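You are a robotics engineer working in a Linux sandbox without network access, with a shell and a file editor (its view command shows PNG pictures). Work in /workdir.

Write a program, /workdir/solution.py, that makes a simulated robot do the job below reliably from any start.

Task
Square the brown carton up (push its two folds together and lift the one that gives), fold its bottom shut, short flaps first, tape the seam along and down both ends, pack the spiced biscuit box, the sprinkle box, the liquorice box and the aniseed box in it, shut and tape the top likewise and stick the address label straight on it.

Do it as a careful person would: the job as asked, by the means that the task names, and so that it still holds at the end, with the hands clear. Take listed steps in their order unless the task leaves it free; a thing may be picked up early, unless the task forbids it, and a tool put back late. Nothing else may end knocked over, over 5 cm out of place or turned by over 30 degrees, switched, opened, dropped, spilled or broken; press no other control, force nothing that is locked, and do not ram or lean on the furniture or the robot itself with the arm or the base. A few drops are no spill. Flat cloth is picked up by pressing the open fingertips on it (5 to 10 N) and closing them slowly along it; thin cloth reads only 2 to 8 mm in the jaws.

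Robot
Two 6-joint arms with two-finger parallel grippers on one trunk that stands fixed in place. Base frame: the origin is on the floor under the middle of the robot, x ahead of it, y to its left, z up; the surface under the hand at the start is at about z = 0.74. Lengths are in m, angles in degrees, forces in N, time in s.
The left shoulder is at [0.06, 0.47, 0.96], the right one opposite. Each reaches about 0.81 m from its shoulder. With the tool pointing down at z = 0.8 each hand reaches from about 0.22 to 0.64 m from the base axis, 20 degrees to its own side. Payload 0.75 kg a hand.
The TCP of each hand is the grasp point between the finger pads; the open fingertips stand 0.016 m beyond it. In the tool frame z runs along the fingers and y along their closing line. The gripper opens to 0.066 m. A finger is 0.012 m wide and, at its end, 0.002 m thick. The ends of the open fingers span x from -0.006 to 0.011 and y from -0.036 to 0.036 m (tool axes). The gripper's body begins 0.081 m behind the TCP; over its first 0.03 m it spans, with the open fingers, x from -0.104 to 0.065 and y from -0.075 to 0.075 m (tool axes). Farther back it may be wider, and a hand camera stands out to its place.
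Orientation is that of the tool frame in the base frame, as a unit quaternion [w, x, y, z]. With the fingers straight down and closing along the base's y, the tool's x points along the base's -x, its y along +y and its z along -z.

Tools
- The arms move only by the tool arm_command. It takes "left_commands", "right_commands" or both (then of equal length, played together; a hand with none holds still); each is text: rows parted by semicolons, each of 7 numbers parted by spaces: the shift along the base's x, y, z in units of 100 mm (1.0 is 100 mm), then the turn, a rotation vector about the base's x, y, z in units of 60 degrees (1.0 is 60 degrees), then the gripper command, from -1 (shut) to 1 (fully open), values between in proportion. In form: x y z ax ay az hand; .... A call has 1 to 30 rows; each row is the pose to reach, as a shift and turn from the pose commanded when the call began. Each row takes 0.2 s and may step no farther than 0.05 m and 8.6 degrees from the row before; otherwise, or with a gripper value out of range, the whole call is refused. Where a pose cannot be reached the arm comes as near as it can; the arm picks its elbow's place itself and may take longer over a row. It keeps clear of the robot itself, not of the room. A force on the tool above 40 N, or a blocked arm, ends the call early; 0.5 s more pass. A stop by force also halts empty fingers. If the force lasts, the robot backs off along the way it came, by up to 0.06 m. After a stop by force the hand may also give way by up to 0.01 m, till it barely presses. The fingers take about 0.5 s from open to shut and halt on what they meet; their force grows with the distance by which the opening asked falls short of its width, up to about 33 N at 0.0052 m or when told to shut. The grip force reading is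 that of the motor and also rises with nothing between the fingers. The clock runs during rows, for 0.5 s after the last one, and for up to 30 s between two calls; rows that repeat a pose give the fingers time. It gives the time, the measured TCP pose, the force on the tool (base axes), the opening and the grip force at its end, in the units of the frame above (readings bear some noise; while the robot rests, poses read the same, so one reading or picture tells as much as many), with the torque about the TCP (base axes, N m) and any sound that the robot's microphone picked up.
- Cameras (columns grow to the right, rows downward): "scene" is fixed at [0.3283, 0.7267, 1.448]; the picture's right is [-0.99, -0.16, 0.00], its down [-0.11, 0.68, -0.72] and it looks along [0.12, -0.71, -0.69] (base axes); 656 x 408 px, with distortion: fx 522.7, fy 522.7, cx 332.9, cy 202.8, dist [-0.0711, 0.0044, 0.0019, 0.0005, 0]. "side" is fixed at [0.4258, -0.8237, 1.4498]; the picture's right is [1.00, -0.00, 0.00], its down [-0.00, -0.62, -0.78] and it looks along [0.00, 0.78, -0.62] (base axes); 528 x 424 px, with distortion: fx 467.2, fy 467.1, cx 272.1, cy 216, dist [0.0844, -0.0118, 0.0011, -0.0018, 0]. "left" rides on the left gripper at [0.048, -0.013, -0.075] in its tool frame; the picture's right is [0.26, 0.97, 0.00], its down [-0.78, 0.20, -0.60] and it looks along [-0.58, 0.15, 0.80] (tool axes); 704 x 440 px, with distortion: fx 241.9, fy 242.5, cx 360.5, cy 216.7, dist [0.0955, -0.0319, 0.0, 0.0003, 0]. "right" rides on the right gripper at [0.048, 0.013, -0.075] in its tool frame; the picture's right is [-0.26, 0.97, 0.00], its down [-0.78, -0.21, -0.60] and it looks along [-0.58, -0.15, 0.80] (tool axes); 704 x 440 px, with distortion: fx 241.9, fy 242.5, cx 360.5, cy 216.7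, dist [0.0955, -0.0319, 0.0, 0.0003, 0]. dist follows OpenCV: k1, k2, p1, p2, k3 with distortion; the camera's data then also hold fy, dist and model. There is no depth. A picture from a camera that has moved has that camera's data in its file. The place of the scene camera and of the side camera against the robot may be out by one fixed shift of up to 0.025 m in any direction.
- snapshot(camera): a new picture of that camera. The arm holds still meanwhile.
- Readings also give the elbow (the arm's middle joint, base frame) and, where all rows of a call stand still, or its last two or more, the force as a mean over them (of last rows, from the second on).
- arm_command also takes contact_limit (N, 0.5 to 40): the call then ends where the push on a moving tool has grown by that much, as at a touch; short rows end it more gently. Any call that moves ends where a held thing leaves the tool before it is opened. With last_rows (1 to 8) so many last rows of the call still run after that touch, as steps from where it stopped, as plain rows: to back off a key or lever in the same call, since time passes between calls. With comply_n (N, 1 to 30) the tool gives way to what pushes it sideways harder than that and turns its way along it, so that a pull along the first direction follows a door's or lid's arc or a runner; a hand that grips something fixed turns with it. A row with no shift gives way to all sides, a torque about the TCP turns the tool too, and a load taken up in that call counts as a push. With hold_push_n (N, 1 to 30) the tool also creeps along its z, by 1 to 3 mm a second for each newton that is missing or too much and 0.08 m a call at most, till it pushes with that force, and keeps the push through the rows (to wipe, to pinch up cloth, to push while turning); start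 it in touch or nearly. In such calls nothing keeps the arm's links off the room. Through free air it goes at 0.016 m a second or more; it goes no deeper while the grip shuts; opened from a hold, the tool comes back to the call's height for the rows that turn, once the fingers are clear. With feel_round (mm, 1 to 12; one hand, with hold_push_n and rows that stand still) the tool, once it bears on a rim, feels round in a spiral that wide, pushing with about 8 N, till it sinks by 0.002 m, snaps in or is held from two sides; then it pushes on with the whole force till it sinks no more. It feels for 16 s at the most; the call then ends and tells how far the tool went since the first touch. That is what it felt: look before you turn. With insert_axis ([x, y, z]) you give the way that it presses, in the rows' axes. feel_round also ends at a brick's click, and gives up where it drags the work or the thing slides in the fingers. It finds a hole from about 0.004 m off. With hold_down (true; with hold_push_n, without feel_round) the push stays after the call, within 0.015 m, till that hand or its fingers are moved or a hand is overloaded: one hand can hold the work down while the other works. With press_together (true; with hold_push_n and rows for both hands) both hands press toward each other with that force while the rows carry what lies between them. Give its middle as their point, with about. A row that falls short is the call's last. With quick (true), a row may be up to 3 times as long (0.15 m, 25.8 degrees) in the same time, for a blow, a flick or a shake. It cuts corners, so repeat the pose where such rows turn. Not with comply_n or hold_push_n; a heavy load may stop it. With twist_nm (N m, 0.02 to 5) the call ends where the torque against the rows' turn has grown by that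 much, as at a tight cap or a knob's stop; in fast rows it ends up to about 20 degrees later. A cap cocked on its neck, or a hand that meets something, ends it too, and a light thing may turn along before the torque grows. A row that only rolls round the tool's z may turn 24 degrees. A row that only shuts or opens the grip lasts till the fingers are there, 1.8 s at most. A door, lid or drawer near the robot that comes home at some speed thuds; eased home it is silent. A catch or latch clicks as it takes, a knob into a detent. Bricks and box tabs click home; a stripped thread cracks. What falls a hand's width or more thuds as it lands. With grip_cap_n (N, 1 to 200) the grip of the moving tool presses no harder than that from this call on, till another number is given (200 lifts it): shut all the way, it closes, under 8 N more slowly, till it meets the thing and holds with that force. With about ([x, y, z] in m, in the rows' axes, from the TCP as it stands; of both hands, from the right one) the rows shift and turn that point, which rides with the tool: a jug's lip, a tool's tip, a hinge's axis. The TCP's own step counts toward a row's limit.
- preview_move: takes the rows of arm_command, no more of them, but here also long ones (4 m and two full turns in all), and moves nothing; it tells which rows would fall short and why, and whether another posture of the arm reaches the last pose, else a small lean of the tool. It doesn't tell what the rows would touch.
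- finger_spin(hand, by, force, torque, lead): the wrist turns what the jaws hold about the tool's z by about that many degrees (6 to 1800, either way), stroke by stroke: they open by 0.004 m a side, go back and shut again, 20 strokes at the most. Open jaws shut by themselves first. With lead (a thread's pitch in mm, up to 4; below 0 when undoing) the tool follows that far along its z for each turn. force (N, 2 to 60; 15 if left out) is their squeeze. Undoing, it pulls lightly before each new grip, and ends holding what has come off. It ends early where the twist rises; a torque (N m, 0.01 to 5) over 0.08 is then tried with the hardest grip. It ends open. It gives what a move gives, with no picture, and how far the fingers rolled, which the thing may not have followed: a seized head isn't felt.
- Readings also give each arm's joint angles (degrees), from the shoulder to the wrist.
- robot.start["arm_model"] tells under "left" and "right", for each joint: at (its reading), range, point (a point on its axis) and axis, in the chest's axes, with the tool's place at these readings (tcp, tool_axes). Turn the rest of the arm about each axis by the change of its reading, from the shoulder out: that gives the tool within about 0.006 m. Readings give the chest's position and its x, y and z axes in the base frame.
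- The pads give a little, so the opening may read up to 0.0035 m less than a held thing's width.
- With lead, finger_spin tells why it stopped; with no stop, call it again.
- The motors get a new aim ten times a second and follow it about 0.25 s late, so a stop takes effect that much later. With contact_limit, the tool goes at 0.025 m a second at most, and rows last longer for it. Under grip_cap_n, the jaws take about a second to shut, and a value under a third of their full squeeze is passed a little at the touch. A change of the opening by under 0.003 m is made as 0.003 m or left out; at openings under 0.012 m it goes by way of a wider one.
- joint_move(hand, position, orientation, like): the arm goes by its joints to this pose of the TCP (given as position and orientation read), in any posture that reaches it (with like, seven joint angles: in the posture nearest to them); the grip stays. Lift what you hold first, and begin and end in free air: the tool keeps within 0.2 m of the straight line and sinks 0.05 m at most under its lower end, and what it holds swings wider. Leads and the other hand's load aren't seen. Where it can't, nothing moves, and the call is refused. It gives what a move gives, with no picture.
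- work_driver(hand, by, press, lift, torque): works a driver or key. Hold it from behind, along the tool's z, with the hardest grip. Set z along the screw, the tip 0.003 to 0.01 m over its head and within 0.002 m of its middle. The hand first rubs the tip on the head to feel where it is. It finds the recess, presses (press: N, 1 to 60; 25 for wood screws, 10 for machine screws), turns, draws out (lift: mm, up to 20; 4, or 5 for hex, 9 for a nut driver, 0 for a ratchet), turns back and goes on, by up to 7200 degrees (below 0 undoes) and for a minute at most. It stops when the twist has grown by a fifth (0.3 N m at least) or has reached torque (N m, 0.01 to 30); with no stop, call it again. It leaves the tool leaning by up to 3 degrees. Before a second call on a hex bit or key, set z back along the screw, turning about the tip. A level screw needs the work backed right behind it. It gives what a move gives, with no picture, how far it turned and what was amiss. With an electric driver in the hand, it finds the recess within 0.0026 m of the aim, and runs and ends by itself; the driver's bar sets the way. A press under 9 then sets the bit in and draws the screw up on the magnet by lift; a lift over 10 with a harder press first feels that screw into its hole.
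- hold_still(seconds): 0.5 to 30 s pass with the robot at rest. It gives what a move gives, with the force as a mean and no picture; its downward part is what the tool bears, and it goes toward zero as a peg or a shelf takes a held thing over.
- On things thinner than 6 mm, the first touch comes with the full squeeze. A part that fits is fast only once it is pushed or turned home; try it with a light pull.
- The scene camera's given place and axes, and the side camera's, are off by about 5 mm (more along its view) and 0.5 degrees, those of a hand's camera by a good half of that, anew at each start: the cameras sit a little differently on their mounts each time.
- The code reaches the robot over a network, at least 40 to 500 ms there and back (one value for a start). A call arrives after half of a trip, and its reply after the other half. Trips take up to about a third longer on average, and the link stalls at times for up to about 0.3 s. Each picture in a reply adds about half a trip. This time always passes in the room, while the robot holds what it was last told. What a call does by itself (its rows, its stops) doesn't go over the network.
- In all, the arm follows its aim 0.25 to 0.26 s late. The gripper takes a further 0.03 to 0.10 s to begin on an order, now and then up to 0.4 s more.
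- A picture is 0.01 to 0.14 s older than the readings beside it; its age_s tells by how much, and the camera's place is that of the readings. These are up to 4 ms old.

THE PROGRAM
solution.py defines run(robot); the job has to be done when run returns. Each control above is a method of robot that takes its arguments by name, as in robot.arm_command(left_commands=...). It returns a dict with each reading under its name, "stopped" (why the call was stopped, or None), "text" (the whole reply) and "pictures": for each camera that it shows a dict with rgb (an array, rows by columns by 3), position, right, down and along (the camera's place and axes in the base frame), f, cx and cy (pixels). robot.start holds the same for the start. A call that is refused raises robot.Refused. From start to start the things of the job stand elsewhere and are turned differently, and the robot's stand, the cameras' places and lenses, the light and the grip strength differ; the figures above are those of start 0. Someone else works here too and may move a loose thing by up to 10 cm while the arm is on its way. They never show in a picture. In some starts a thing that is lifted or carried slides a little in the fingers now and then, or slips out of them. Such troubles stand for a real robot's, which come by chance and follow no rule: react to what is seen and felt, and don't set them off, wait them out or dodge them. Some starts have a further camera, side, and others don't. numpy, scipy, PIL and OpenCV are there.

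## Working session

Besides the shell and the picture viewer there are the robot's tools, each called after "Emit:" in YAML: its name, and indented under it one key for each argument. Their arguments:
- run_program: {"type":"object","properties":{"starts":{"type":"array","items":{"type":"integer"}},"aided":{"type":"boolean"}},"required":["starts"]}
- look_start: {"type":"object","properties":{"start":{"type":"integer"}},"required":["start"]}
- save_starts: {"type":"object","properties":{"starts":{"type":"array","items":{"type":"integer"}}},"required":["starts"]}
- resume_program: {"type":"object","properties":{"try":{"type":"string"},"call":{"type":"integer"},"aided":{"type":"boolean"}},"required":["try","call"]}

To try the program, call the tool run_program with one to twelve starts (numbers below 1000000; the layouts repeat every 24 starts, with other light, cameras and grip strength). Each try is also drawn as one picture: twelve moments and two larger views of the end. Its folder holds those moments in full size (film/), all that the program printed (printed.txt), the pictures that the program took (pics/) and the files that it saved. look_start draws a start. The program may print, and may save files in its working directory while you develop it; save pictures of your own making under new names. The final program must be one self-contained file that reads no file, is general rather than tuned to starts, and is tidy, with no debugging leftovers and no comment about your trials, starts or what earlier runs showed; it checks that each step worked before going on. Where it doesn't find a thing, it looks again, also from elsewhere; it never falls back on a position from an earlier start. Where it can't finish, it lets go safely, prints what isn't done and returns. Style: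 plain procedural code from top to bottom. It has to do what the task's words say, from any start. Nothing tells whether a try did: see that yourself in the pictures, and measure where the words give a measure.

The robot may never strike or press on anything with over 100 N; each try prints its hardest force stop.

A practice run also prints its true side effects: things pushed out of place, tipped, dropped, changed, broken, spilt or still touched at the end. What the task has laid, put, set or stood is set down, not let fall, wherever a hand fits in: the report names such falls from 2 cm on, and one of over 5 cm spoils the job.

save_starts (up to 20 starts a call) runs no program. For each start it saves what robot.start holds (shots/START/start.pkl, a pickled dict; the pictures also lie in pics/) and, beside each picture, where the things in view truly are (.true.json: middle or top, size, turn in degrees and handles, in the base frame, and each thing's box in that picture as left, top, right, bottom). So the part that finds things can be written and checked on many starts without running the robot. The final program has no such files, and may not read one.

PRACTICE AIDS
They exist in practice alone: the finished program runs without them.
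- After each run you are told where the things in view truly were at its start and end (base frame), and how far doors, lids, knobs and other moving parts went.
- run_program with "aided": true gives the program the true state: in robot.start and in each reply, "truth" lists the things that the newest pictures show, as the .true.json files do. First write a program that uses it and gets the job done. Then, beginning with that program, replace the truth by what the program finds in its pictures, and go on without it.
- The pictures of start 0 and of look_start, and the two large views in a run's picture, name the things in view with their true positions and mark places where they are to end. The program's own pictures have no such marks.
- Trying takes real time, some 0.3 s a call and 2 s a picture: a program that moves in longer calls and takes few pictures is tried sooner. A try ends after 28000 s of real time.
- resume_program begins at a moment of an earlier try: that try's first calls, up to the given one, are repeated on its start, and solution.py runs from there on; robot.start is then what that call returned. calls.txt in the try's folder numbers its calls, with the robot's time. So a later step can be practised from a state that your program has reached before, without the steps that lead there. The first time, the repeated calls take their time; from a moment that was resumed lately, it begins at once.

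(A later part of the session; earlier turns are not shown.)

Emit:
run_program:
  starts: [18,0,1,2]
  aided: true

```text
start 18: the program ran to its end; ended at 411 s after 257 calls; force stops 0; side effects: none; picture: runs/102_start18/film.png
truly, at the start (base frame, m): brown carton middle [0.45, 0.035, 0.742], turned -90.0 degrees; spiced biscuit box middle [0.371, 0.256, 0.76], turned 163.0 degrees; brown carton inside top [0.405, 0.035, 0.828], turned -90.0 degrees; sprinkle box middle [0.468, 0.392, 0.76], turned 17.0 degrees; liquorice box middle [0.609, 0.355, 0.755], turned 0.0 degrees; aniseed box middle [0.637, 0.107, 0.756], turned -41.0 degrees; address label middle [0.665, -0.32, 0.815], turned -90.0 degrees; brown carton front bottom flap middle [0.356, 0.035, 0.742], turned to 0.0 degrees (shut 90.0, open 0.0); brown carton back bottom flap middle [0.356, -0.135, 0.752], turned to 0.0 degrees (shut 90.0, open 0.0); brown carton left bottom flap middle [0.36, 0.07, 0.749], turned to 0.0 degrees (shut 90.0, open 0.0); brown carton right bottom flap middle [0.36, -0.17, 0.745], turned to -0.0 degrees (shut 90.0, open 0.0); brown carton back wall middle [0.45, -0.135, 0.752], turned to 178.0 degrees (shut 90.0, open 0.0); brown carton left wall middle [0.45, 0.07, 0.749], turned to 2.0 degrees (shut 90.0, open 0.0); brown carton right wall middle [0.45, -0.17, 0.745], turned to 2.0 degrees (shut 90.0, open 0.0); brown carton left top flap middle [0.54, 0.07, 0.749], turned to 0.0 degrees (shut 90.0, open 0.0); brown carton front top flap middle [0.544, 0.035, 0.742], turned to 0.0 degrees (shut 90.0, open 0.0)
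truly, at the end (base frame, m): brown carton middle [0.274, -0.11, 0.876], turned -75.0 degrees; spiced biscuit box middle [0.435, 0.279, 0.76], turned -177.0 degrees; brown carton inside top [0.358, -0.087, 0.921], turned -75.0 degrees; sprinkle box middle [0.468, 0.392, 0.76], turned 17.0 degrees; liquorice box middle [0.609, 0.355, 0.755], turned 0.0 degrees; aniseed box middle [0.333, 0.401, 0.756], turned -74.0 degrees; address label middle [0.665, -0.32, 0.815], turned -90.0 degrees; brown carton right bottom flap middle [0.381, -0.166, 0.932], turned to 78.3 degrees (shut 90.0, open 0.0); brown carton right wall middle [0.391, -0.208, 0.876], turned to 87.6 degrees (shut 90.0, open 0.0); brown carton front bottom flap middle [0.275, -0.11, 0.97], turned to 0.9 degrees (shut 90.0, open 0.0); brown carton back bottom flap middle [0.443, -0.07, 0.97], turned to -0.3 degrees (shut 90.0, open 0.0); brown carton right top flap middle [0.391, -0.208, 0.787], turned to -0.0 degrees (shut 90.0, open 0.0); brown carton left bottom flap middle [0.327, 0.028, 0.966], turned to 0.0 degrees (shut 90.0, open 0.0); brown carton back wall middle [0.443, -0.07, 0.876], turned to 92.4 degrees (shut 90.0, open 0.0); brown carton left wall middle [0.327, 0.028, 0.876], turned to 87.6 degrees (shut 90.0, open 0.0); brown carton front top flap middle [0.275, -0.109, 0.783], turned to 1.1 degrees (shut 90.0, open 0.0)
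truly, parts that move: brown carton front bottom flap turns from 90 (shut) to 0 (open) degrees: 0 at the start, 0 to 0.9 on the way, 0.9 at the end; brown carton back bottom flap turns from 90 (shut) to 0 (open) degrees: 0 at the start, -14.6 to 0 on the way, -0.3 at the end; brown carton left bottom flap turns from 90 (shut) to 0 (open) degrees: 0 at the start, 0 to 0 on the way, 0 at the end; brown carton right bottom flap turns from 90 (shut) to 0 (open) degrees: -0 at the start, -0 to 142.6 on the way, 78.3 at the end; brown carton back wall turns from 90 (shut) to 0 (open) degrees: 178 at the start, 45 to 178 on the way, 92.4 at the end; brown carton left wall turns from 90 (shut) to 0 (open) degrees: 2 at the start, 2 to 135 on the way, 87.6 at the end; brown carton right wall turns from 90 (shut) to 0 (open) degrees: 2 at the start, 2 to 92 on the way, 87.6 at the end; brown carton left top flap turns from 90 (shut) to 0 (open) degrees: 0 at the start, 0 to 0 on the way, 0 at the end
NOT DONE fold the bottom shut

start 0: the program ran to its end; ended at 253 s after 176 calls; force stops 7, the hardest at 70 N; side effects: none; picture: runs/102_start0/film.png
truly, at the start (base frame, m): brown carton middle [0.339, -0.108, 0.742], turned -88.0 degrees; spiced biscuit box middle [0.395, 0.128, 0.76], turned 179.0 degrees; brown carton inside top [0.294, -0.109, 0.828], turned -88.0 degrees; sprinkle box middle [0.26, 0.277, 0.76], turned -170.0 degrees; liquorice box middle [0.46, 0.296, 0.755], turned -80.0 degrees; aniseed box middle [0.536, 0.037, 0.756], turned 128.0 degrees; address label middle [0.635, -0.374, 0.815], turned -123.0 degrees; brown carton back wall middle [0.343, -0.278, 0.752], turned to 178.0 degrees (shut 90.0, open 0.0);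 brown carton back top flap middle [0.437, -0.276, 0.752], turned to 0.0 degrees (shut 90.0, open 0.0); brown carton front top flap middle [0.432, -0.106, 0.742], turned to 0.0 degrees (shut 90.0, open 0.0); brown carton left wall middle [0.338, -0.073, 0.749], turned to 2.0 degrees (shut 90.0, open 0.0); brown carton right wall middle [0.344, -0.313, 0.745], turned to 2.0 degrees (shut 90.0, open 0.0); brown carton left top flap middle [0.428, -0.071, 0.749], turned to 0.0 degrees (shut 90.0, open 0.0); brown carton right top flap middle [0.434, -0.311, 0.745], turned to -0.0 degrees (shut 90.0, open 0.0); brown carton back bottom flap middle [0.249, -0.28, 0.752], turned to 0.0 degrees (shut 90.0, open 0.0); brown carton front bottom flap middle [0.245, -0.111, 0.742], turned to 0.0 degrees (shut 90.0, open 0.0)
truly, at the end (base frame, m): brown carton middle [0.333, -0.106, 0.742], turned -90.0 degrees; spiced biscuit box middle [0.417, 0.401, 0.76], turned 19.0 degrees; brown carton inside top [0.288, -0.106, 0.828], turned -90.0 degrees; sprinkle box middle [0.26, 0.277, 0.76], turned -170.0 degrees; liquorice box middle [0.46, 0.296, 0.755], turned -80.0 degrees; aniseed box middle [0.559, 0.328, 0.756], turned 104.0 degrees; address label middle [0.635, -0.374, 0.815], turned -123.0 degrees; brown carton back wall middle [0.333, -0.276, 0.752], turned to 178.0 degrees (shut 90.0, open 0.0); brown carton right wall middle [0.333, -0.311, 0.745], turned to 2.0 degrees (shut 90.0, open 0.0); brown carton back top flap middle [0.427, -0.275, 0.752], turned to 0.0 degrees (shut 90.0, open 0.0); brown carton back bottom flap middle [0.239, -0.276, 0.752], turned to 0.0 degrees (shut 90.0, open 0.0); brown carton right top flap middle [0.423, -0.311, 0.745], turned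 to 0.0 degrees (shut 90.0, open 0.0); brown carton right bottom flap middle [0.243, -0.311, 0.745], turned to 0.1 degrees (shut 90.0, open 0.0); brown carton front top flap middle [0.427, -0.106, 0.742], turned to 0.0 degrees (shut 90.0, open 0.0); brown carton front bottom flap middle [0.239, -0.106, 0.742], turned to 0.0 degrees (shut 90.0, open 0.0); brown carton left wall middle [0.333, -0.071, 0.749], turned to 2.0 degrees (shut 90.0, open 0.0)
truly, parts that move: brown carton back wall turns from 90 (shut) to 0 (open) degrees: 178 at the start, 178 to 178 on the way, 178 at the end; brown carton back top flap turns from 90 (shut) to 0 (open) degrees: 0 at the start, 0 to 0 on the way, 0 at the end; brown carton front top flap turns from 90 (shut) to 0 (open) degrees: 0 at the start, 0 to 0 on the way, 0 at the end; brown carton left wall turns from 90 (shut) to 0 (open) degrees: 2 at the start, 2 to 2 on the way, 2 at the end; brown carton right wall turns from 90 (shut) to 0 (open) degrees: 2 at the start, 2 to 2 on the way, 2 at the end; brown carton left top flap turns from 90 (shut) to 0 (open) degrees: 0 at the start, 0 to 0 on the way, -0 at the end; brown carton right top flap turns from 90 (shut) to 0 (open) degrees: -0 at the start, -0 to -0 on the way, 0 at the end; brown carton back bottom flap turns from 90 (shut) to 0 (open) degrees: 0 at the start, 0 to 0 on the way, 0 at the end
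NOT DONE square the carton up

start 1: the program ran to its end; ended at 562 s after 447 calls; force stops 1, the hardest at 42 N; side effects: none; picture: runs/102_start1/film.png
truly, at the start (base frame, m): brown carton middle [0.443, -0.025, 0.742], turned -90.0 degrees; spiced biscuit box middle [0.308, 0.314, 0.76], turned -50.0 degrees; brown carton inside top [0.398, -0.026, 0.828], turned -90.0 degrees; sprinkle box middle [0.504, 0.273, 0.76], turned -170.0 degrees; liquorice box middle [0.554, 0.166, 0.755], turned -30.0 degrees; aniseed box middle [0.28, 0.123, 0.756], turned 32.0 degrees; address label middle [0.705, -0.366, 0.815], turned -78.0 degrees; brown carton front bottom flap middle [0.349, -0.026, 0.742], turned to 0.0 degrees (shut 90.0, open 0.0); brown carton back bottom flap middle [0.35, -0.196, 0.752], turned to 0.0 degrees (shut 90.0, open 0.0); brown carton left bottom flap middle [0.353, 0.009, 0.749], turned to 0.0 degrees (shut 90.0, open 0.0); brown carton back wall middle [0.444, -0.195, 0.752], turned to 178.0 degrees (shut 90.0, open 0.0); brown carton left wall middle [0.442, 0.01, 0.749], turned to 2.0 degrees (shut 90.0, open 0.0); brown carton front top flap middle [0.537, -0.025, 0.742], turned to 0.0 degrees (shut 90.0, open 0.0); brown carton back top flap middle [0.538, -0.194, 0.752], turned to 0.0 degrees (shut 90.0, open 0.0); brown carton left top flap middle [0.532, 0.011, 0.749], turned to 0.0 degrees (shut 90.0, open 0.0); blue tape gun middle [0.412, -0.384, 0.769], turned 1.0 degrees
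truly, at the end (base frame, m): brown carton middle [0.329, -0.164, 0.876], turned -43.0 degrees; spiced biscuit box middle [0.308, 0.314, 0.76], turned -50.0 degrees; sprinkle box middle [0.504, 0.273, 0.76], turned -170.0 degrees; liquorice box middle [0.611, 0.147, 0.755], turned -29.0 degrees; aniseed box middle [0.422, 0.359, 0.756], turned 13.0 degrees; address label middle [0.705, -0.366, 0.815], turned -78.0 degrees; brown carton front bottom flap middle [0.35, -0.142, 0.958], turned to 44.2 degrees (shut 90.0, open 0.0); brown carton right bottom flap middle [0.447, -0.155, 0.925], turned to 87.6 degrees (shut 90.0, open 0.0); brown carton right wall middle [0.478, -0.184, 0.876], turned to 89.3 degrees (shut 90.0, open 0.0); brown carton back bottom flap middle [0.428, -0.061, 0.957], turned to 45.6 degrees (shut 90.0, open 0.0); brown carton left bottom flap middle [0.331, -0.048, 0.925], turned to 87.5 degrees (shut 90.0, open 0.0); brown carton front top flap middle [0.329, -0.164, 0.783], turned to 0.6 degrees (shut 90.0, open 0.0); blue tape gun middle [0.412, -0.384, 0.769], turned 1.0 degrees; brown carton right top flap middle [0.479, -0.185, 0.786], turned to -1.4 degrees (shut 90.0, open 0.0); brown carton left wall middle [0.3, -0.019, 0.876], turned to 89.3 degrees (shut 90.0, open 0.0); brown carton back wall middle [0.449, -0.039, 0.876], turned to 90.7 degrees (shut 90.0, open 0.0)
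truly, parts that move: brown carton front bottom flap turns from 90 (shut) to 0 (open) degrees: 0 at the start, -2.3 to 90.2 on the way, 44.2 at the end; brown carton back bottom flap turns from 90 (shut) to 0 (open) degrees: 0 at the start, -15.2 to 80.2 on the way, 45.6 at the end; brown carton left bottom flap turns from 90 (shut) to 0 (open) degrees: 0 at the start, 0 to 91.7 on the way, 87.5 at the end; brown carton back wall turns from 90 (shut) to 0 (open) degrees: 178 at the start, 45 to 178 on the way, 90.7 at the end; brown carton left wall turns from 90 (shut) to 0 (open) degrees: 2 at the start, 2 to 135 on the way, 89.3 at the end; brown carton front top flap turns from 90 (shut) to 0 (open) degrees: 0 at the start, -6.4 to 5 on the way, 0.6 at the end; brown carton back top flap turns from 90 (shut) to 0 (open) degrees: 0 at the start, -0.5 to 17.6 on the way, 5.9 at the end; brown carton left top flap turns from 90 (shut) to 0 (open) degrees: 0 at the start, 0 to 2 on the way, 1.4 at the end
NOT DONE tape the bottom

start 2: the program ran to its end; ended at 394 s after 240 calls; force stops 4, the hardest at 55 N; side effects: none; picture: runs/102_start2/film.png
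truly, at the start (base frame, m): brown carton middle [0.4, -0.065, 0.742], turned -90.0 degrees; spiced biscuit box middle [0.401, 0.118, 0.76], turned 16.0 degrees; brown carton inside top [0.355, -0.065, 0.828], turned -90.0 degrees; sprinkle box middle [0.431, 0.268, 0.76], turned 179.0 degrees; liquorice box middle [0.598, -0.08, 0.755], turned -176.0 degrees; aniseed box middle [0.613, 0.228, 0.756], turned -121.0 degrees; address label middle [0.615, -0.42, 0.815], turned -90.0 degrees; brown carton front bottom flap middle [0.306, -0.065, 0.742], turned to 0.0 degrees (shut 90.0, open 0.0); brown carton back bottom flap middle [0.306, -0.235, 0.752], turned to 0.0 degrees (shut 90.0, open 0.0); brown carton left bottom flap middle [0.31, -0.03, 0.749], turned to 0.0 degrees (shut 90.0, open 0.0); brown carton back wall middle [0.4, -0.235, 0.752], turned to 178.0 degrees (shut 90.0, open 0.0); brown carton left wall middle [0.4, -0.03, 0.749], turned to 2.0 degrees (shut 90.0, open 0.0); brown carton right bottom flap middle [0.31, -0.27, 0.745], turned to -0.0 degrees (shut 90.0, open 0.0); brown carton right wall middle [0.4, -0.27, 0.745], turned to 2.0 degrees (shut 90.0, open 0.0); brown carton front top flap middle [0.494, -0.065, 0.742], turned to 0.0 degrees (shut 90.0, open 0.0); brown carton back top flap middle [0.494, -0.235, 0.752], turned to 0.0 degrees (shut 90.0, open 0.0)
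truly, at the end (base frame, m): brown carton middle [0.375, 0.045, 0.742], turned -91.0 degrees; spiced biscuit box middle [0.41, 0.385, 0.76], turned 166.0 degrees; brown carton inside top [0.33, 0.046, 0.828], turned -91.0 degrees; sprinkle box middle [0.431, 0.268, 0.76], turned 179.0 degrees; liquorice box middle [0.598, -0.08, 0.755], turned -176.0 degrees; aniseed box middle [0.613, 0.228, 0.756], turned -121.0 degrees; address label middle [0.615, -0.42, 0.815], turned -90.0 degrees; brown carton right wall middle [0.37, -0.16, 0.751], turned to 6.5 degrees (shut 90.0, open 0.0); brown carton right bottom flap middle [0.281, -0.157, 0.752], turned to 0.5 degrees (shut 90.0, open 0.0); brown carton back wall middle [0.371, -0.124, 0.765], turned to 173.5 degrees (shut 90.0, open 0.0); brown carton back bottom flap middle [0.277, -0.121, 0.765], turned to 0.0 degrees (shut 90.0, open 0.0); brown carton right top flap middle [0.46, -0.161, 0.751], turned to -0.0 degrees (shut 90.0, open 0.0); brown carton back top flap middle [0.465, -0.126, 0.765], turned to 0.0 degrees (shut 90.0, open 0.0); blue tape gun middle [0.409, -0.493, 0.769], turned -10.0 degrees; brown carton left bottom flap middle [0.286, 0.083, 0.755], turned to -0.2 degrees (shut 90.0, open 0.0); brown carton left wall middle [0.376, 0.081, 0.755], turned to 6.5 degrees (shut 90.0, open 0.0)
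truly, parts that move: brown carton front bottom flap turns from 90 (shut) to 0 (open) degrees: 0 at the start, 0 to 0.7 on the way, 0.7 at the end; brown carton back bottom flap turns from 90 (shut) to 0 (open) degrees: 0 at the start, 0 to 0 on the way, 0 at the end; brown carton left bottom flap turns from 90 (shut) to 0 (open) degrees: 0 at the start, -0.2 to 0 on the way, -0.2 at the end; brown carton back wall turns from 90 (shut) to 0 (open) degrees: 178 at the start, 130.7 to 178 on the way, 173.5 at the end; brown carton left wall turns from 90 (shut) to 0 (open) degrees: 2 at the start, 2 to 49.3 on the way, 6.5 at the end; brown carton right bottom flap turns from 90 (shut) to 0 (open) degrees: -0 at the start, -0 to 0.5 on the way, 0.5 at the end; brown carton right wall turns from 90 (shut) to 0 (open) degrees: 2 at the start, 2 to 49.3 on the way, 6.5 at the end; brown carton front top flap turns from 90 (shut) to 0 (open) degrees: 0 at the start, 0 to 0.6 on the way, 0.3 at the end
NOT DONE square the carton up
```

```bash
cd /workdir; cut -c1-170 runs/102_start1/log.txt | grep -v '   \. ' | head -120
```

```text
0 == 0 find the things t=0
28   gauge -4 1 0.5
28   agree [208, 169, 193, 166, 128, 181, 126, 139, 168, 136, 108, 154, 147, 112, 105, 147, 148, 128] | C[443 -25 742] y-90 t0 w2 L0 R-0 F0 B0 F[-9  8 -4][2 4 2]
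33   bare [0. 0. 0. 0.] | C[443 -25 742] y-90 t0 w2 L0~ R-0 F0~ B0 F[ 6 -3  1][-5 -1  0]
37 == 1 make room round the spiced biscuit box t=50
37 == 2 make room round the sprinkle box t=50
37 == 3 make room round the liquorice box t=50
42   box liquorice box left 0.95 2 | C[443 -25 742] y-90 t0 w2 L0 R-0 F0 B0~ F[2 0 1][-2 -1 -1]
46   gripped 0.0 0.1 | C[443 -25 742] y-90 t0 w2 L0 R-0~ F0 B0~ F[-4  3  2][-2 -1  0]
46 Trouble: the left hand does not hold what it should
56   box liquorice box left 0.93 61 | C[443 -25 742] y-90 t0 w2 L0 R-0 F0 B0 F[1 0 2][4 2 1]
61   search liquorice box 0.94 | C[443 -25 742] y-90 t0 w2 L0 R-0 F0 B0 F[ 2 -1 -2][3 2 0]
61 Trouble: the liquorice box is not where it was
66 == 4 make room round the aniseed box t=99
71   box aniseed box left 0.96 3 | C[443 -25 742] y-90 t0 w2 L0 R-0 F0 B0 F[ 1 -1  2][0 0 2]
74   gripped 44.4 9.1 | C[443 -25 742] y-90 t0 w2 L0 R-0 F0 B0 F[-1  1  2][ 0 -1  1]
79 == 5 square the carton up t=120
84   watch q0.86 lying [439 -23] y1 a5 [0 2 0 1] ERR 0 1 y0.2 | C[443 -25 742] y-90 t0 w2 L0 R-0~ F0~ B0~ F[-6  2 -2][-7  0 -2]
89   bare [0. 0. 0. 0.] | C[443 -25 742] y-90 t0 w2 L0 R-0~ F0 B0 F[1 0 2][-1  1  2]
90   STOP stopped in row 7 (right hand): the force on the tool passed its limit at 42 N (the readings are from after the
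90 Trouble: a move was cut short: stopped in row 7 (right hand): the force on the tool passed its limit at 42 N (the readings are from after the stop); the commanded pose
100   watch q0.91 lying [440 -23] y0 a5 [0 2 0 0] ERR 1 1 y-0.2 | C[443 -25 742] y-90 t0 w2 L0 R-0~ F0 B0 F[-6  3 -2][-5 -1 -1]
105   bare [0. 0. 0. 0.] | C[443 -25 742] y-90 t0 w2 L0 R-0~ F0 B0 F[0 0 1][1 0 2]
106   pressed | C[443 -25 745] y-90 t2 w2 L0 R-0~ F0 B0 F[-7  8 10][-8 -9 24]
107   dragged | C[382 47 742] y-86 t0 w2 L0 R-0~ F0 B0 F[ 5 -5  4][ 7 -3 14]
113   watch q0.98 lying [379 50] y4 a4 [ 1  1 -1  5] ERR 1 3 y-0.2 | C[382 47 742] y-86 t0 w2 L0~ R0 F0~ B0~ F[ 0  0 -3][ 0  0 -3]
121   bare [0. 0. 0. 0.] | C[382 47 742] y-86 t0 w2 L0 R0 F0 B0~ F[-1  0  2][0 1 3]
150   half | C[384 51 743] y-86 t1 w49 L0 R0 F0~ B0~ F[-1  5  5][ -4 -10   3]
153   103 | C[369 -88 746] y-89 t2 w102 L0 R0 F0~ B0 F[3 4 4][-1 -1 21]
155   142 | C[373 -101 742] y-90 t0 w135 L0~ R0 F1 B0 F[ 0 -1 -3][-1 -7 37]
163   watch q0.95 lying [360 -155] y0 a83 [-1  0  0  2] ERR -2 -3 y-0.3 | C[365 -152 742] y-90 t0 w82 L0 R0 F1~ B0 F[-6  4 -2][-5  1  0]
163 == 6 stand the carton on end t=235
168   bare [0. 0. 0. 0.] | C[365 -152 742] y-90 t0 w82 L0 R0~ F1 B0 F[-4  2 -2][1 1 3]
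169   flap 3.2 | C[355 -145 746] y-92 t4 w78 L0 R0~ F1 B-15 F[-3  1 -1][ 1 -1 -4]
176   watch q0.91 tall [342 -94] y18 a-9 [-1  1  2 -1] ERR -2 2 y0.0 | C[260 -110 876] y-72 t90 w80 L0 R0 F-0 B-1 F[ 1 -1 -3][6 1 3]
176 == 7 fold the first bottom flap t=256
181   bare [0. 0. 0. 0.] | C[260 -110 876] y-72 t90 w80 L0 R0 F-0 B-1 F[ 0 -2  2][1 0 2]
185   grasp 2.4 | C[259 -111 876] y-72 t90 w80 L0 R0 F-1 B-1 F[ 3 -6  0][-1 -1  1]
186   sq | C[259 -110 876] y-72 t90 w86 L0 R0 F-1 B-1 F[ 1 -6  0][6 2 0]
187   first | C[257 -109 877] y-72 t90 w95 L0 R25 F-1 B-1 F[ 2 -2  0][ 2  1 -1]
188   R90 | C[261 -107 877] y-70 t90 w93 L0 R70 F-2 B-1 F[-1  0  0][-1 -8  7]
189   Rmax | C[251 -112 878] y-78 t90 w86 L0 R144 F-1 B-2 F[ 0 -4  0][-2  5  6]
191   Rrest | C[257 -110 876] y-73 t90 w87 L0 R78 F-1 B-3 F[ 2 -5  0][4 3 0]
191 == 8 fold the bottom shut t=286
196   watch q0.87 tall [336 -84] y18 a-3 [-3  0  5 85] ERR -3 3 y0.6 | C[257 -110 876] y-73 t90 w87 L0 R78 F-1 B-3 F[-6  2 -4][ 2  2 -1]
201   bare [0. 0. 0. 0.] | C[257 -110 876] y-73 t90 w87 L0 R78 F-1 B-3 F[ 1 -2  3][0 1 2]
205   grasp 2.4 | C[255 -110 876] y-72 t90 w87 L0 R78 F-2 B-3 F[ 1 -2  2][-3 -1  0]
206   L | C[263 -113 876] y-74 t90 w87 L77 R78 F-2 B-4 F[ 0  2 12][-2 -4  0]
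207   near | C[294 -104 876] y-73 t91 w90 L79 R79 F14 B-4 F[ 4  4 11][-11 -16  20]
210   far | C[292 -101 876] y-73 t91 w90 L82 R81 F18 B-4 F[1 2 8][-1 -6 20]
214   both | C[326 -101 876] y-60 t91 w89 L83 R78 F12 B-4 F[3 0 6][-3 -4 22]
215   rest | C[333 -109 876] y-59 t90 w90 L56 R78 F5 B-4 F[-2  1 -2][4 3 0]
220   watch q0.85 tall [402 -61] y31 a1 [ 4 -2  7 85] ERR -2 1 y-0.3 | C[333 -109 876] y-59 t90 w90 L56 R78 F5 B-4 F[ 0  0 -3][-5  0 -3]
226   bare [0. 0. 0. 0.] | C[333 -109 876] y-59 t90 w90 L56 R78 F5 B-4 F[-5  2  0][-3  0  1]
227   caged | C[337 -107 876] y-58 t90 w89 L56 R78 F3 B-1 F[-6  8  0][-5 -6  0]
228   shoved | C[276 -124 877] y-73 t90 w88 L56 R78 F1 B-0 F[-6  8 -1][ 4  0 -2]
234   watch q0.90 tall [353 -98] y17 a-1 [ 0  0  5 85] ERR -2 1 y-0.0 | C[274 -124 876] y-73 t90 w88 L56 R78 F1 B-1 F[ 7 -3  3][-4  0 -2]
239   bare [0. 0. 0. 0.] | C[274 -124 876] y-73 t90 w88 L56 R78 F1 B-1 F[ 0 -1  4][1 0 2]
242   grasp 2.4 | C[271 -125 876] y-72 t90 w88 L55 R78 F1 B-1 F[ 1 -1  1][-3 -2  0]
243   L | C[273 -127 876] y-72 t90 w88 L91 R78 F1 B-1 F[ 1 -1  6][-2 -2  0]
244   near | C[286 -122 876] y-68 t91 w88 L92 R79 F26 B-2 F[6 1 2][-7 -8 17]
247   far | C[270 -132 876] y-67 t90 w89 L89 R89 F48 B75 F[2 0 9][-1 -2  4]
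251   both | C[266 -132 876] y-67 t90 w89 L90 R90 F90 B80 F[3 0 6][-3 -1  8]
252   rest | C[264 -136 876] y-65 t90 w89 L88 R88 F45 B46 F[-5  5 -1][ 6  2 -1]
257   watch q0.92 tall [339 -98] y25 a-0 [46 48 83 85] ERR -2 1 y-0.4 | C[264 -136 876] y-65 t90 w89 L88 R88 F45 B46 F[ 3 -2  0][-5  0 -2]
257 == 9 tape the bottom t=396
264   bare [0. 0. 0. 0.] | C[264 -136 876] y-65 t90 w89 L88 R88 F45 B46 F[ 0 -2 -2][ 0  1 -2]
265   caged | C[265 -135 876] y-65 t90 w89 L88 R88 F45 B46 F[-5  6  0][-4 -5  0]
266   shoved | C[330 -164 876] y-43 t90 w89 L88 R88 F44 B46 F[ 5 -2 -2][-5 -4  1]
272   watch q0.93 tall [384 -101] y47 a-0 [47 46 86 84] ERR -2 -2 y-0.5 | C[329 -164 876] y-43 t90 w89 L88 R88 F44 B46 F[-7  2 -3][-6  0 -2]
277   search tape gun 0.63 | C[329 -164 876] y-43 t90 w89 L88 R88 F44 B46 F[-5  2 -3][5 2 1]
282   search tape gun 0.48 | C[329 -164 876] y-43 t90 w89~ L88 R88 F44 B46 F[-5  2 -2][-5 -4 -2]
287   search tape gun 0.49 | C[329 -164 876] y-43 t90 w89 L88 R88 F44 B46 F[-3  1 -1][4 2 1]
292   search tape gun 0.50 | C[329 -164 876] y-43 t90 w89 L88 R88 F44 B46 F[-4  4 -2][3 2 1]
292 Trouble: the tape gun is not to be seen
302   watch q0.93 tall [384 -102] y47 a-0 [47 45 86 84] ERR -2 -2 y-0.6 | C[329 -164 876] y-43 t90 w89 L88 R88 F44 B46 F[-5  2 -2][-5  0 -3]
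307   search tape gun 0.62 | C[329 -164 876] y-43 t90 w89 L88 R88 F44 B46 F[-3  2 -1][5 2 1]
312   search tape gun 0.48 | C[329 -164 876] y-43 t90 w89 L88 R88 F44 B46 F[-3  1 -1][-7 -4 -3]
317   search tape gun 0.49 | C[329 -164 876] y-43 t90 w89 L88 R88 F44 B46 F[-3  0  0][4 2 2]
322   search tape gun 0.50 | C[329 -164 876] y-43 t90 w89 L88 R88 F44 B46 F[-5  4 -2][4 3 1]
322 Trouble: the tape gun is not to be seen
332   watch q0.94 tall [384 -102] y47 a-0 [47 46 86 84] ERR -3 -2 y-0.6 | C[329 -164 876] y-43 t90 w89 L88 R88 F44 B46 F[-6  2 -4][-6  1 -2]
337   search tape gun 0.63 | C[329 -164 876] y-43 t90 w89 L88 R88 F44 B46 F[-5  1 -2][5 2 1]
342   search tape gun 0.48 | C[329 -164 876] y-43 t90 w89~ L88 R88 F44 B46 F[-4  2 -2][-5 -4 -2]
347   search tape gun 0.49 | C[329 -164 876] y-43 t90 w89 L88 R88 F44 B46 F[-3  1 -1][5 3 2]
352   search tape gun 0.50 | C[329 -164 876] y-43 t90 w89 L88 R88 F44 B46 F[-3  2 -1][3 2 0]
352 Trouble: the tape gun is not to be seen
362   watch q0.93 tall [385 -102] y47 a-0 [47 45 86 84] ERR -2 -2 y-0.6 | C[329 -164 876] y-43 t90 w89 L88 R88 F44 B46 F[-7  2 -3][-6  1 -4]
367   search tape gun 0.63 | C[329 -164 876] y-43 t90 w89 L88 R88 F44 B46 F[-5  2 -2][5 2 0]
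372   search tape gun 0.49 | C[329 -164 876] y-43 t90 w89 L88 R88 F44 B46 F[-4  1 -2][-6 -5 -3]
377   search tape gun 0.49 | C[329 -164 876] y-43 t90 w89 L88 R88 F44 B46 F[-3  1 -1][5 3 1]
382   search tape gun 0.50 | C[329 -164 876] y-43 t90 w89 L88 R88 F44 B46 F[-5  4 -3][4 2 2]
382 Trouble: the tape gun is not to be seen
392   watch q0.94 tall [384 -102] y47 a-0 [47 45 86 84] ERR -3 -2 y-0.7 | C[329 -164 876] y-43 t90 w89 L88 R88 F44 B46 F[-7  3 -2][-6  0 -2]
397   search tape gun 0.63 | C[329 -164 876] y-43 t90 w89 L88 R88 F44 B46 F[-6  0 -2][5 3 1]
402   search tape gun 0.48 | C[329 -164 876] y-43 t90 w89 L88 R88 F44 B46 F[-3  1 -1][-7 -5 -3]
407   search tape gun 0.49 | C[329 -164 876] y-43 t90 w89 L88 R88 F44 B46 F[-4  2 -1][4 2 1]
412   search tape gun 0.50 | C[329 -164 876] y-43 t90 w89 L88 R88 F44 B46 F[-5  5 -3][4 2 1]
412 Trouble: the tape gun is not to be seen
422   watch q0.94 tall [384 -102] y47 a-0 [47 46 86 84] ERR -3 -2 y-0.5 | C[329 -164 876] y-43 t90 w89 L88 R88 F44 B46 F[-4  1 -2][-6  0 -2]
427   search tape gun 0.63 | C[329 -164 876] y-43 t90 w89 L88 R88 F44 B46 F[-4  1 -2][5 2 1]
432   search tape gun 0.48 | C[329 -164 876] y-43 t90 w89~ L88 R88 F44 B46 F[-3  1 -2][-6 -4 -2]
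437   search tape gun 0.49 | C[329 -164 876] y-43 t90 w89 L88 R88 F44 B46 F[-4  1  0][6 4 0]
442   search tape gun 0.50 | C[329 -164 876] y-43 t90 w89 L88 R88 F44 B46 F[-6  5 -3][4 3 1]
442 Trouble: the tape gun is not to be seen
442 NOT DONE tape the bottom
```

```bash
cd /workdir; ls; wc -l kin.py cam.py mot.py see.py dbg.py sq.py stand.py flap.py turn.py tape.py pack.py label.py find.py watch.py start.py job.py devrun.py; ls runs | tail -8
```

```text
build.py
cal1.py
cal2.py
cal3.py
cal4.py
cal5.py
crop.py
dev.py
dry.py
fitfr.py
lay.py
lay2.py
leg.py
lv.py
mont.py
old
pics
q.py
q1.py
runs
sh.py
shots
solution.py
src
start0
stiff.py
t.py
t10.py
t2.py
t3.py
t3b.py
t4.py
t5.py
t6.py
t7.py
t8.py
t9.py
v
world.pkl
world.py
0 total
101_start6
101_start7
101_start8
101_start9
102_start0
102_start1
102_start18
102_start2wc: kin.py: No such file or directory
wc: cam.py: No such file or directory
wc: mot.py: No such file or directory
wc: see.py: No such file or directory
wc: dbg.py: No such file or directory
wc: sq.py: No such file or directory
wc: stand.py: No such file or directory
wc: flap.py: No such file or directory
wc: turn.py: No such file or directory
wc: tape.py: No such file or directory
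wc: pack.py: No such file or directory
wc: label.py: No such file or directory
wc: find.py: No such file or directory
wc: watch.py: No such file or directory
wc: start.py: No such file or directory
wc: job.py: No such file or directory
wc: devrun.py: No such file or directory
```

```bash
cd /workdir; cat mot.py
```

```text
cat: mot.py: No such file or directory
```

```bash
cd /workdir; cat sq.py stand.py job.py
```

```text
cat: sq.py: No such file or directory
cat: stand.py: No such file or directory
cat: job.py: No such file or directory
```

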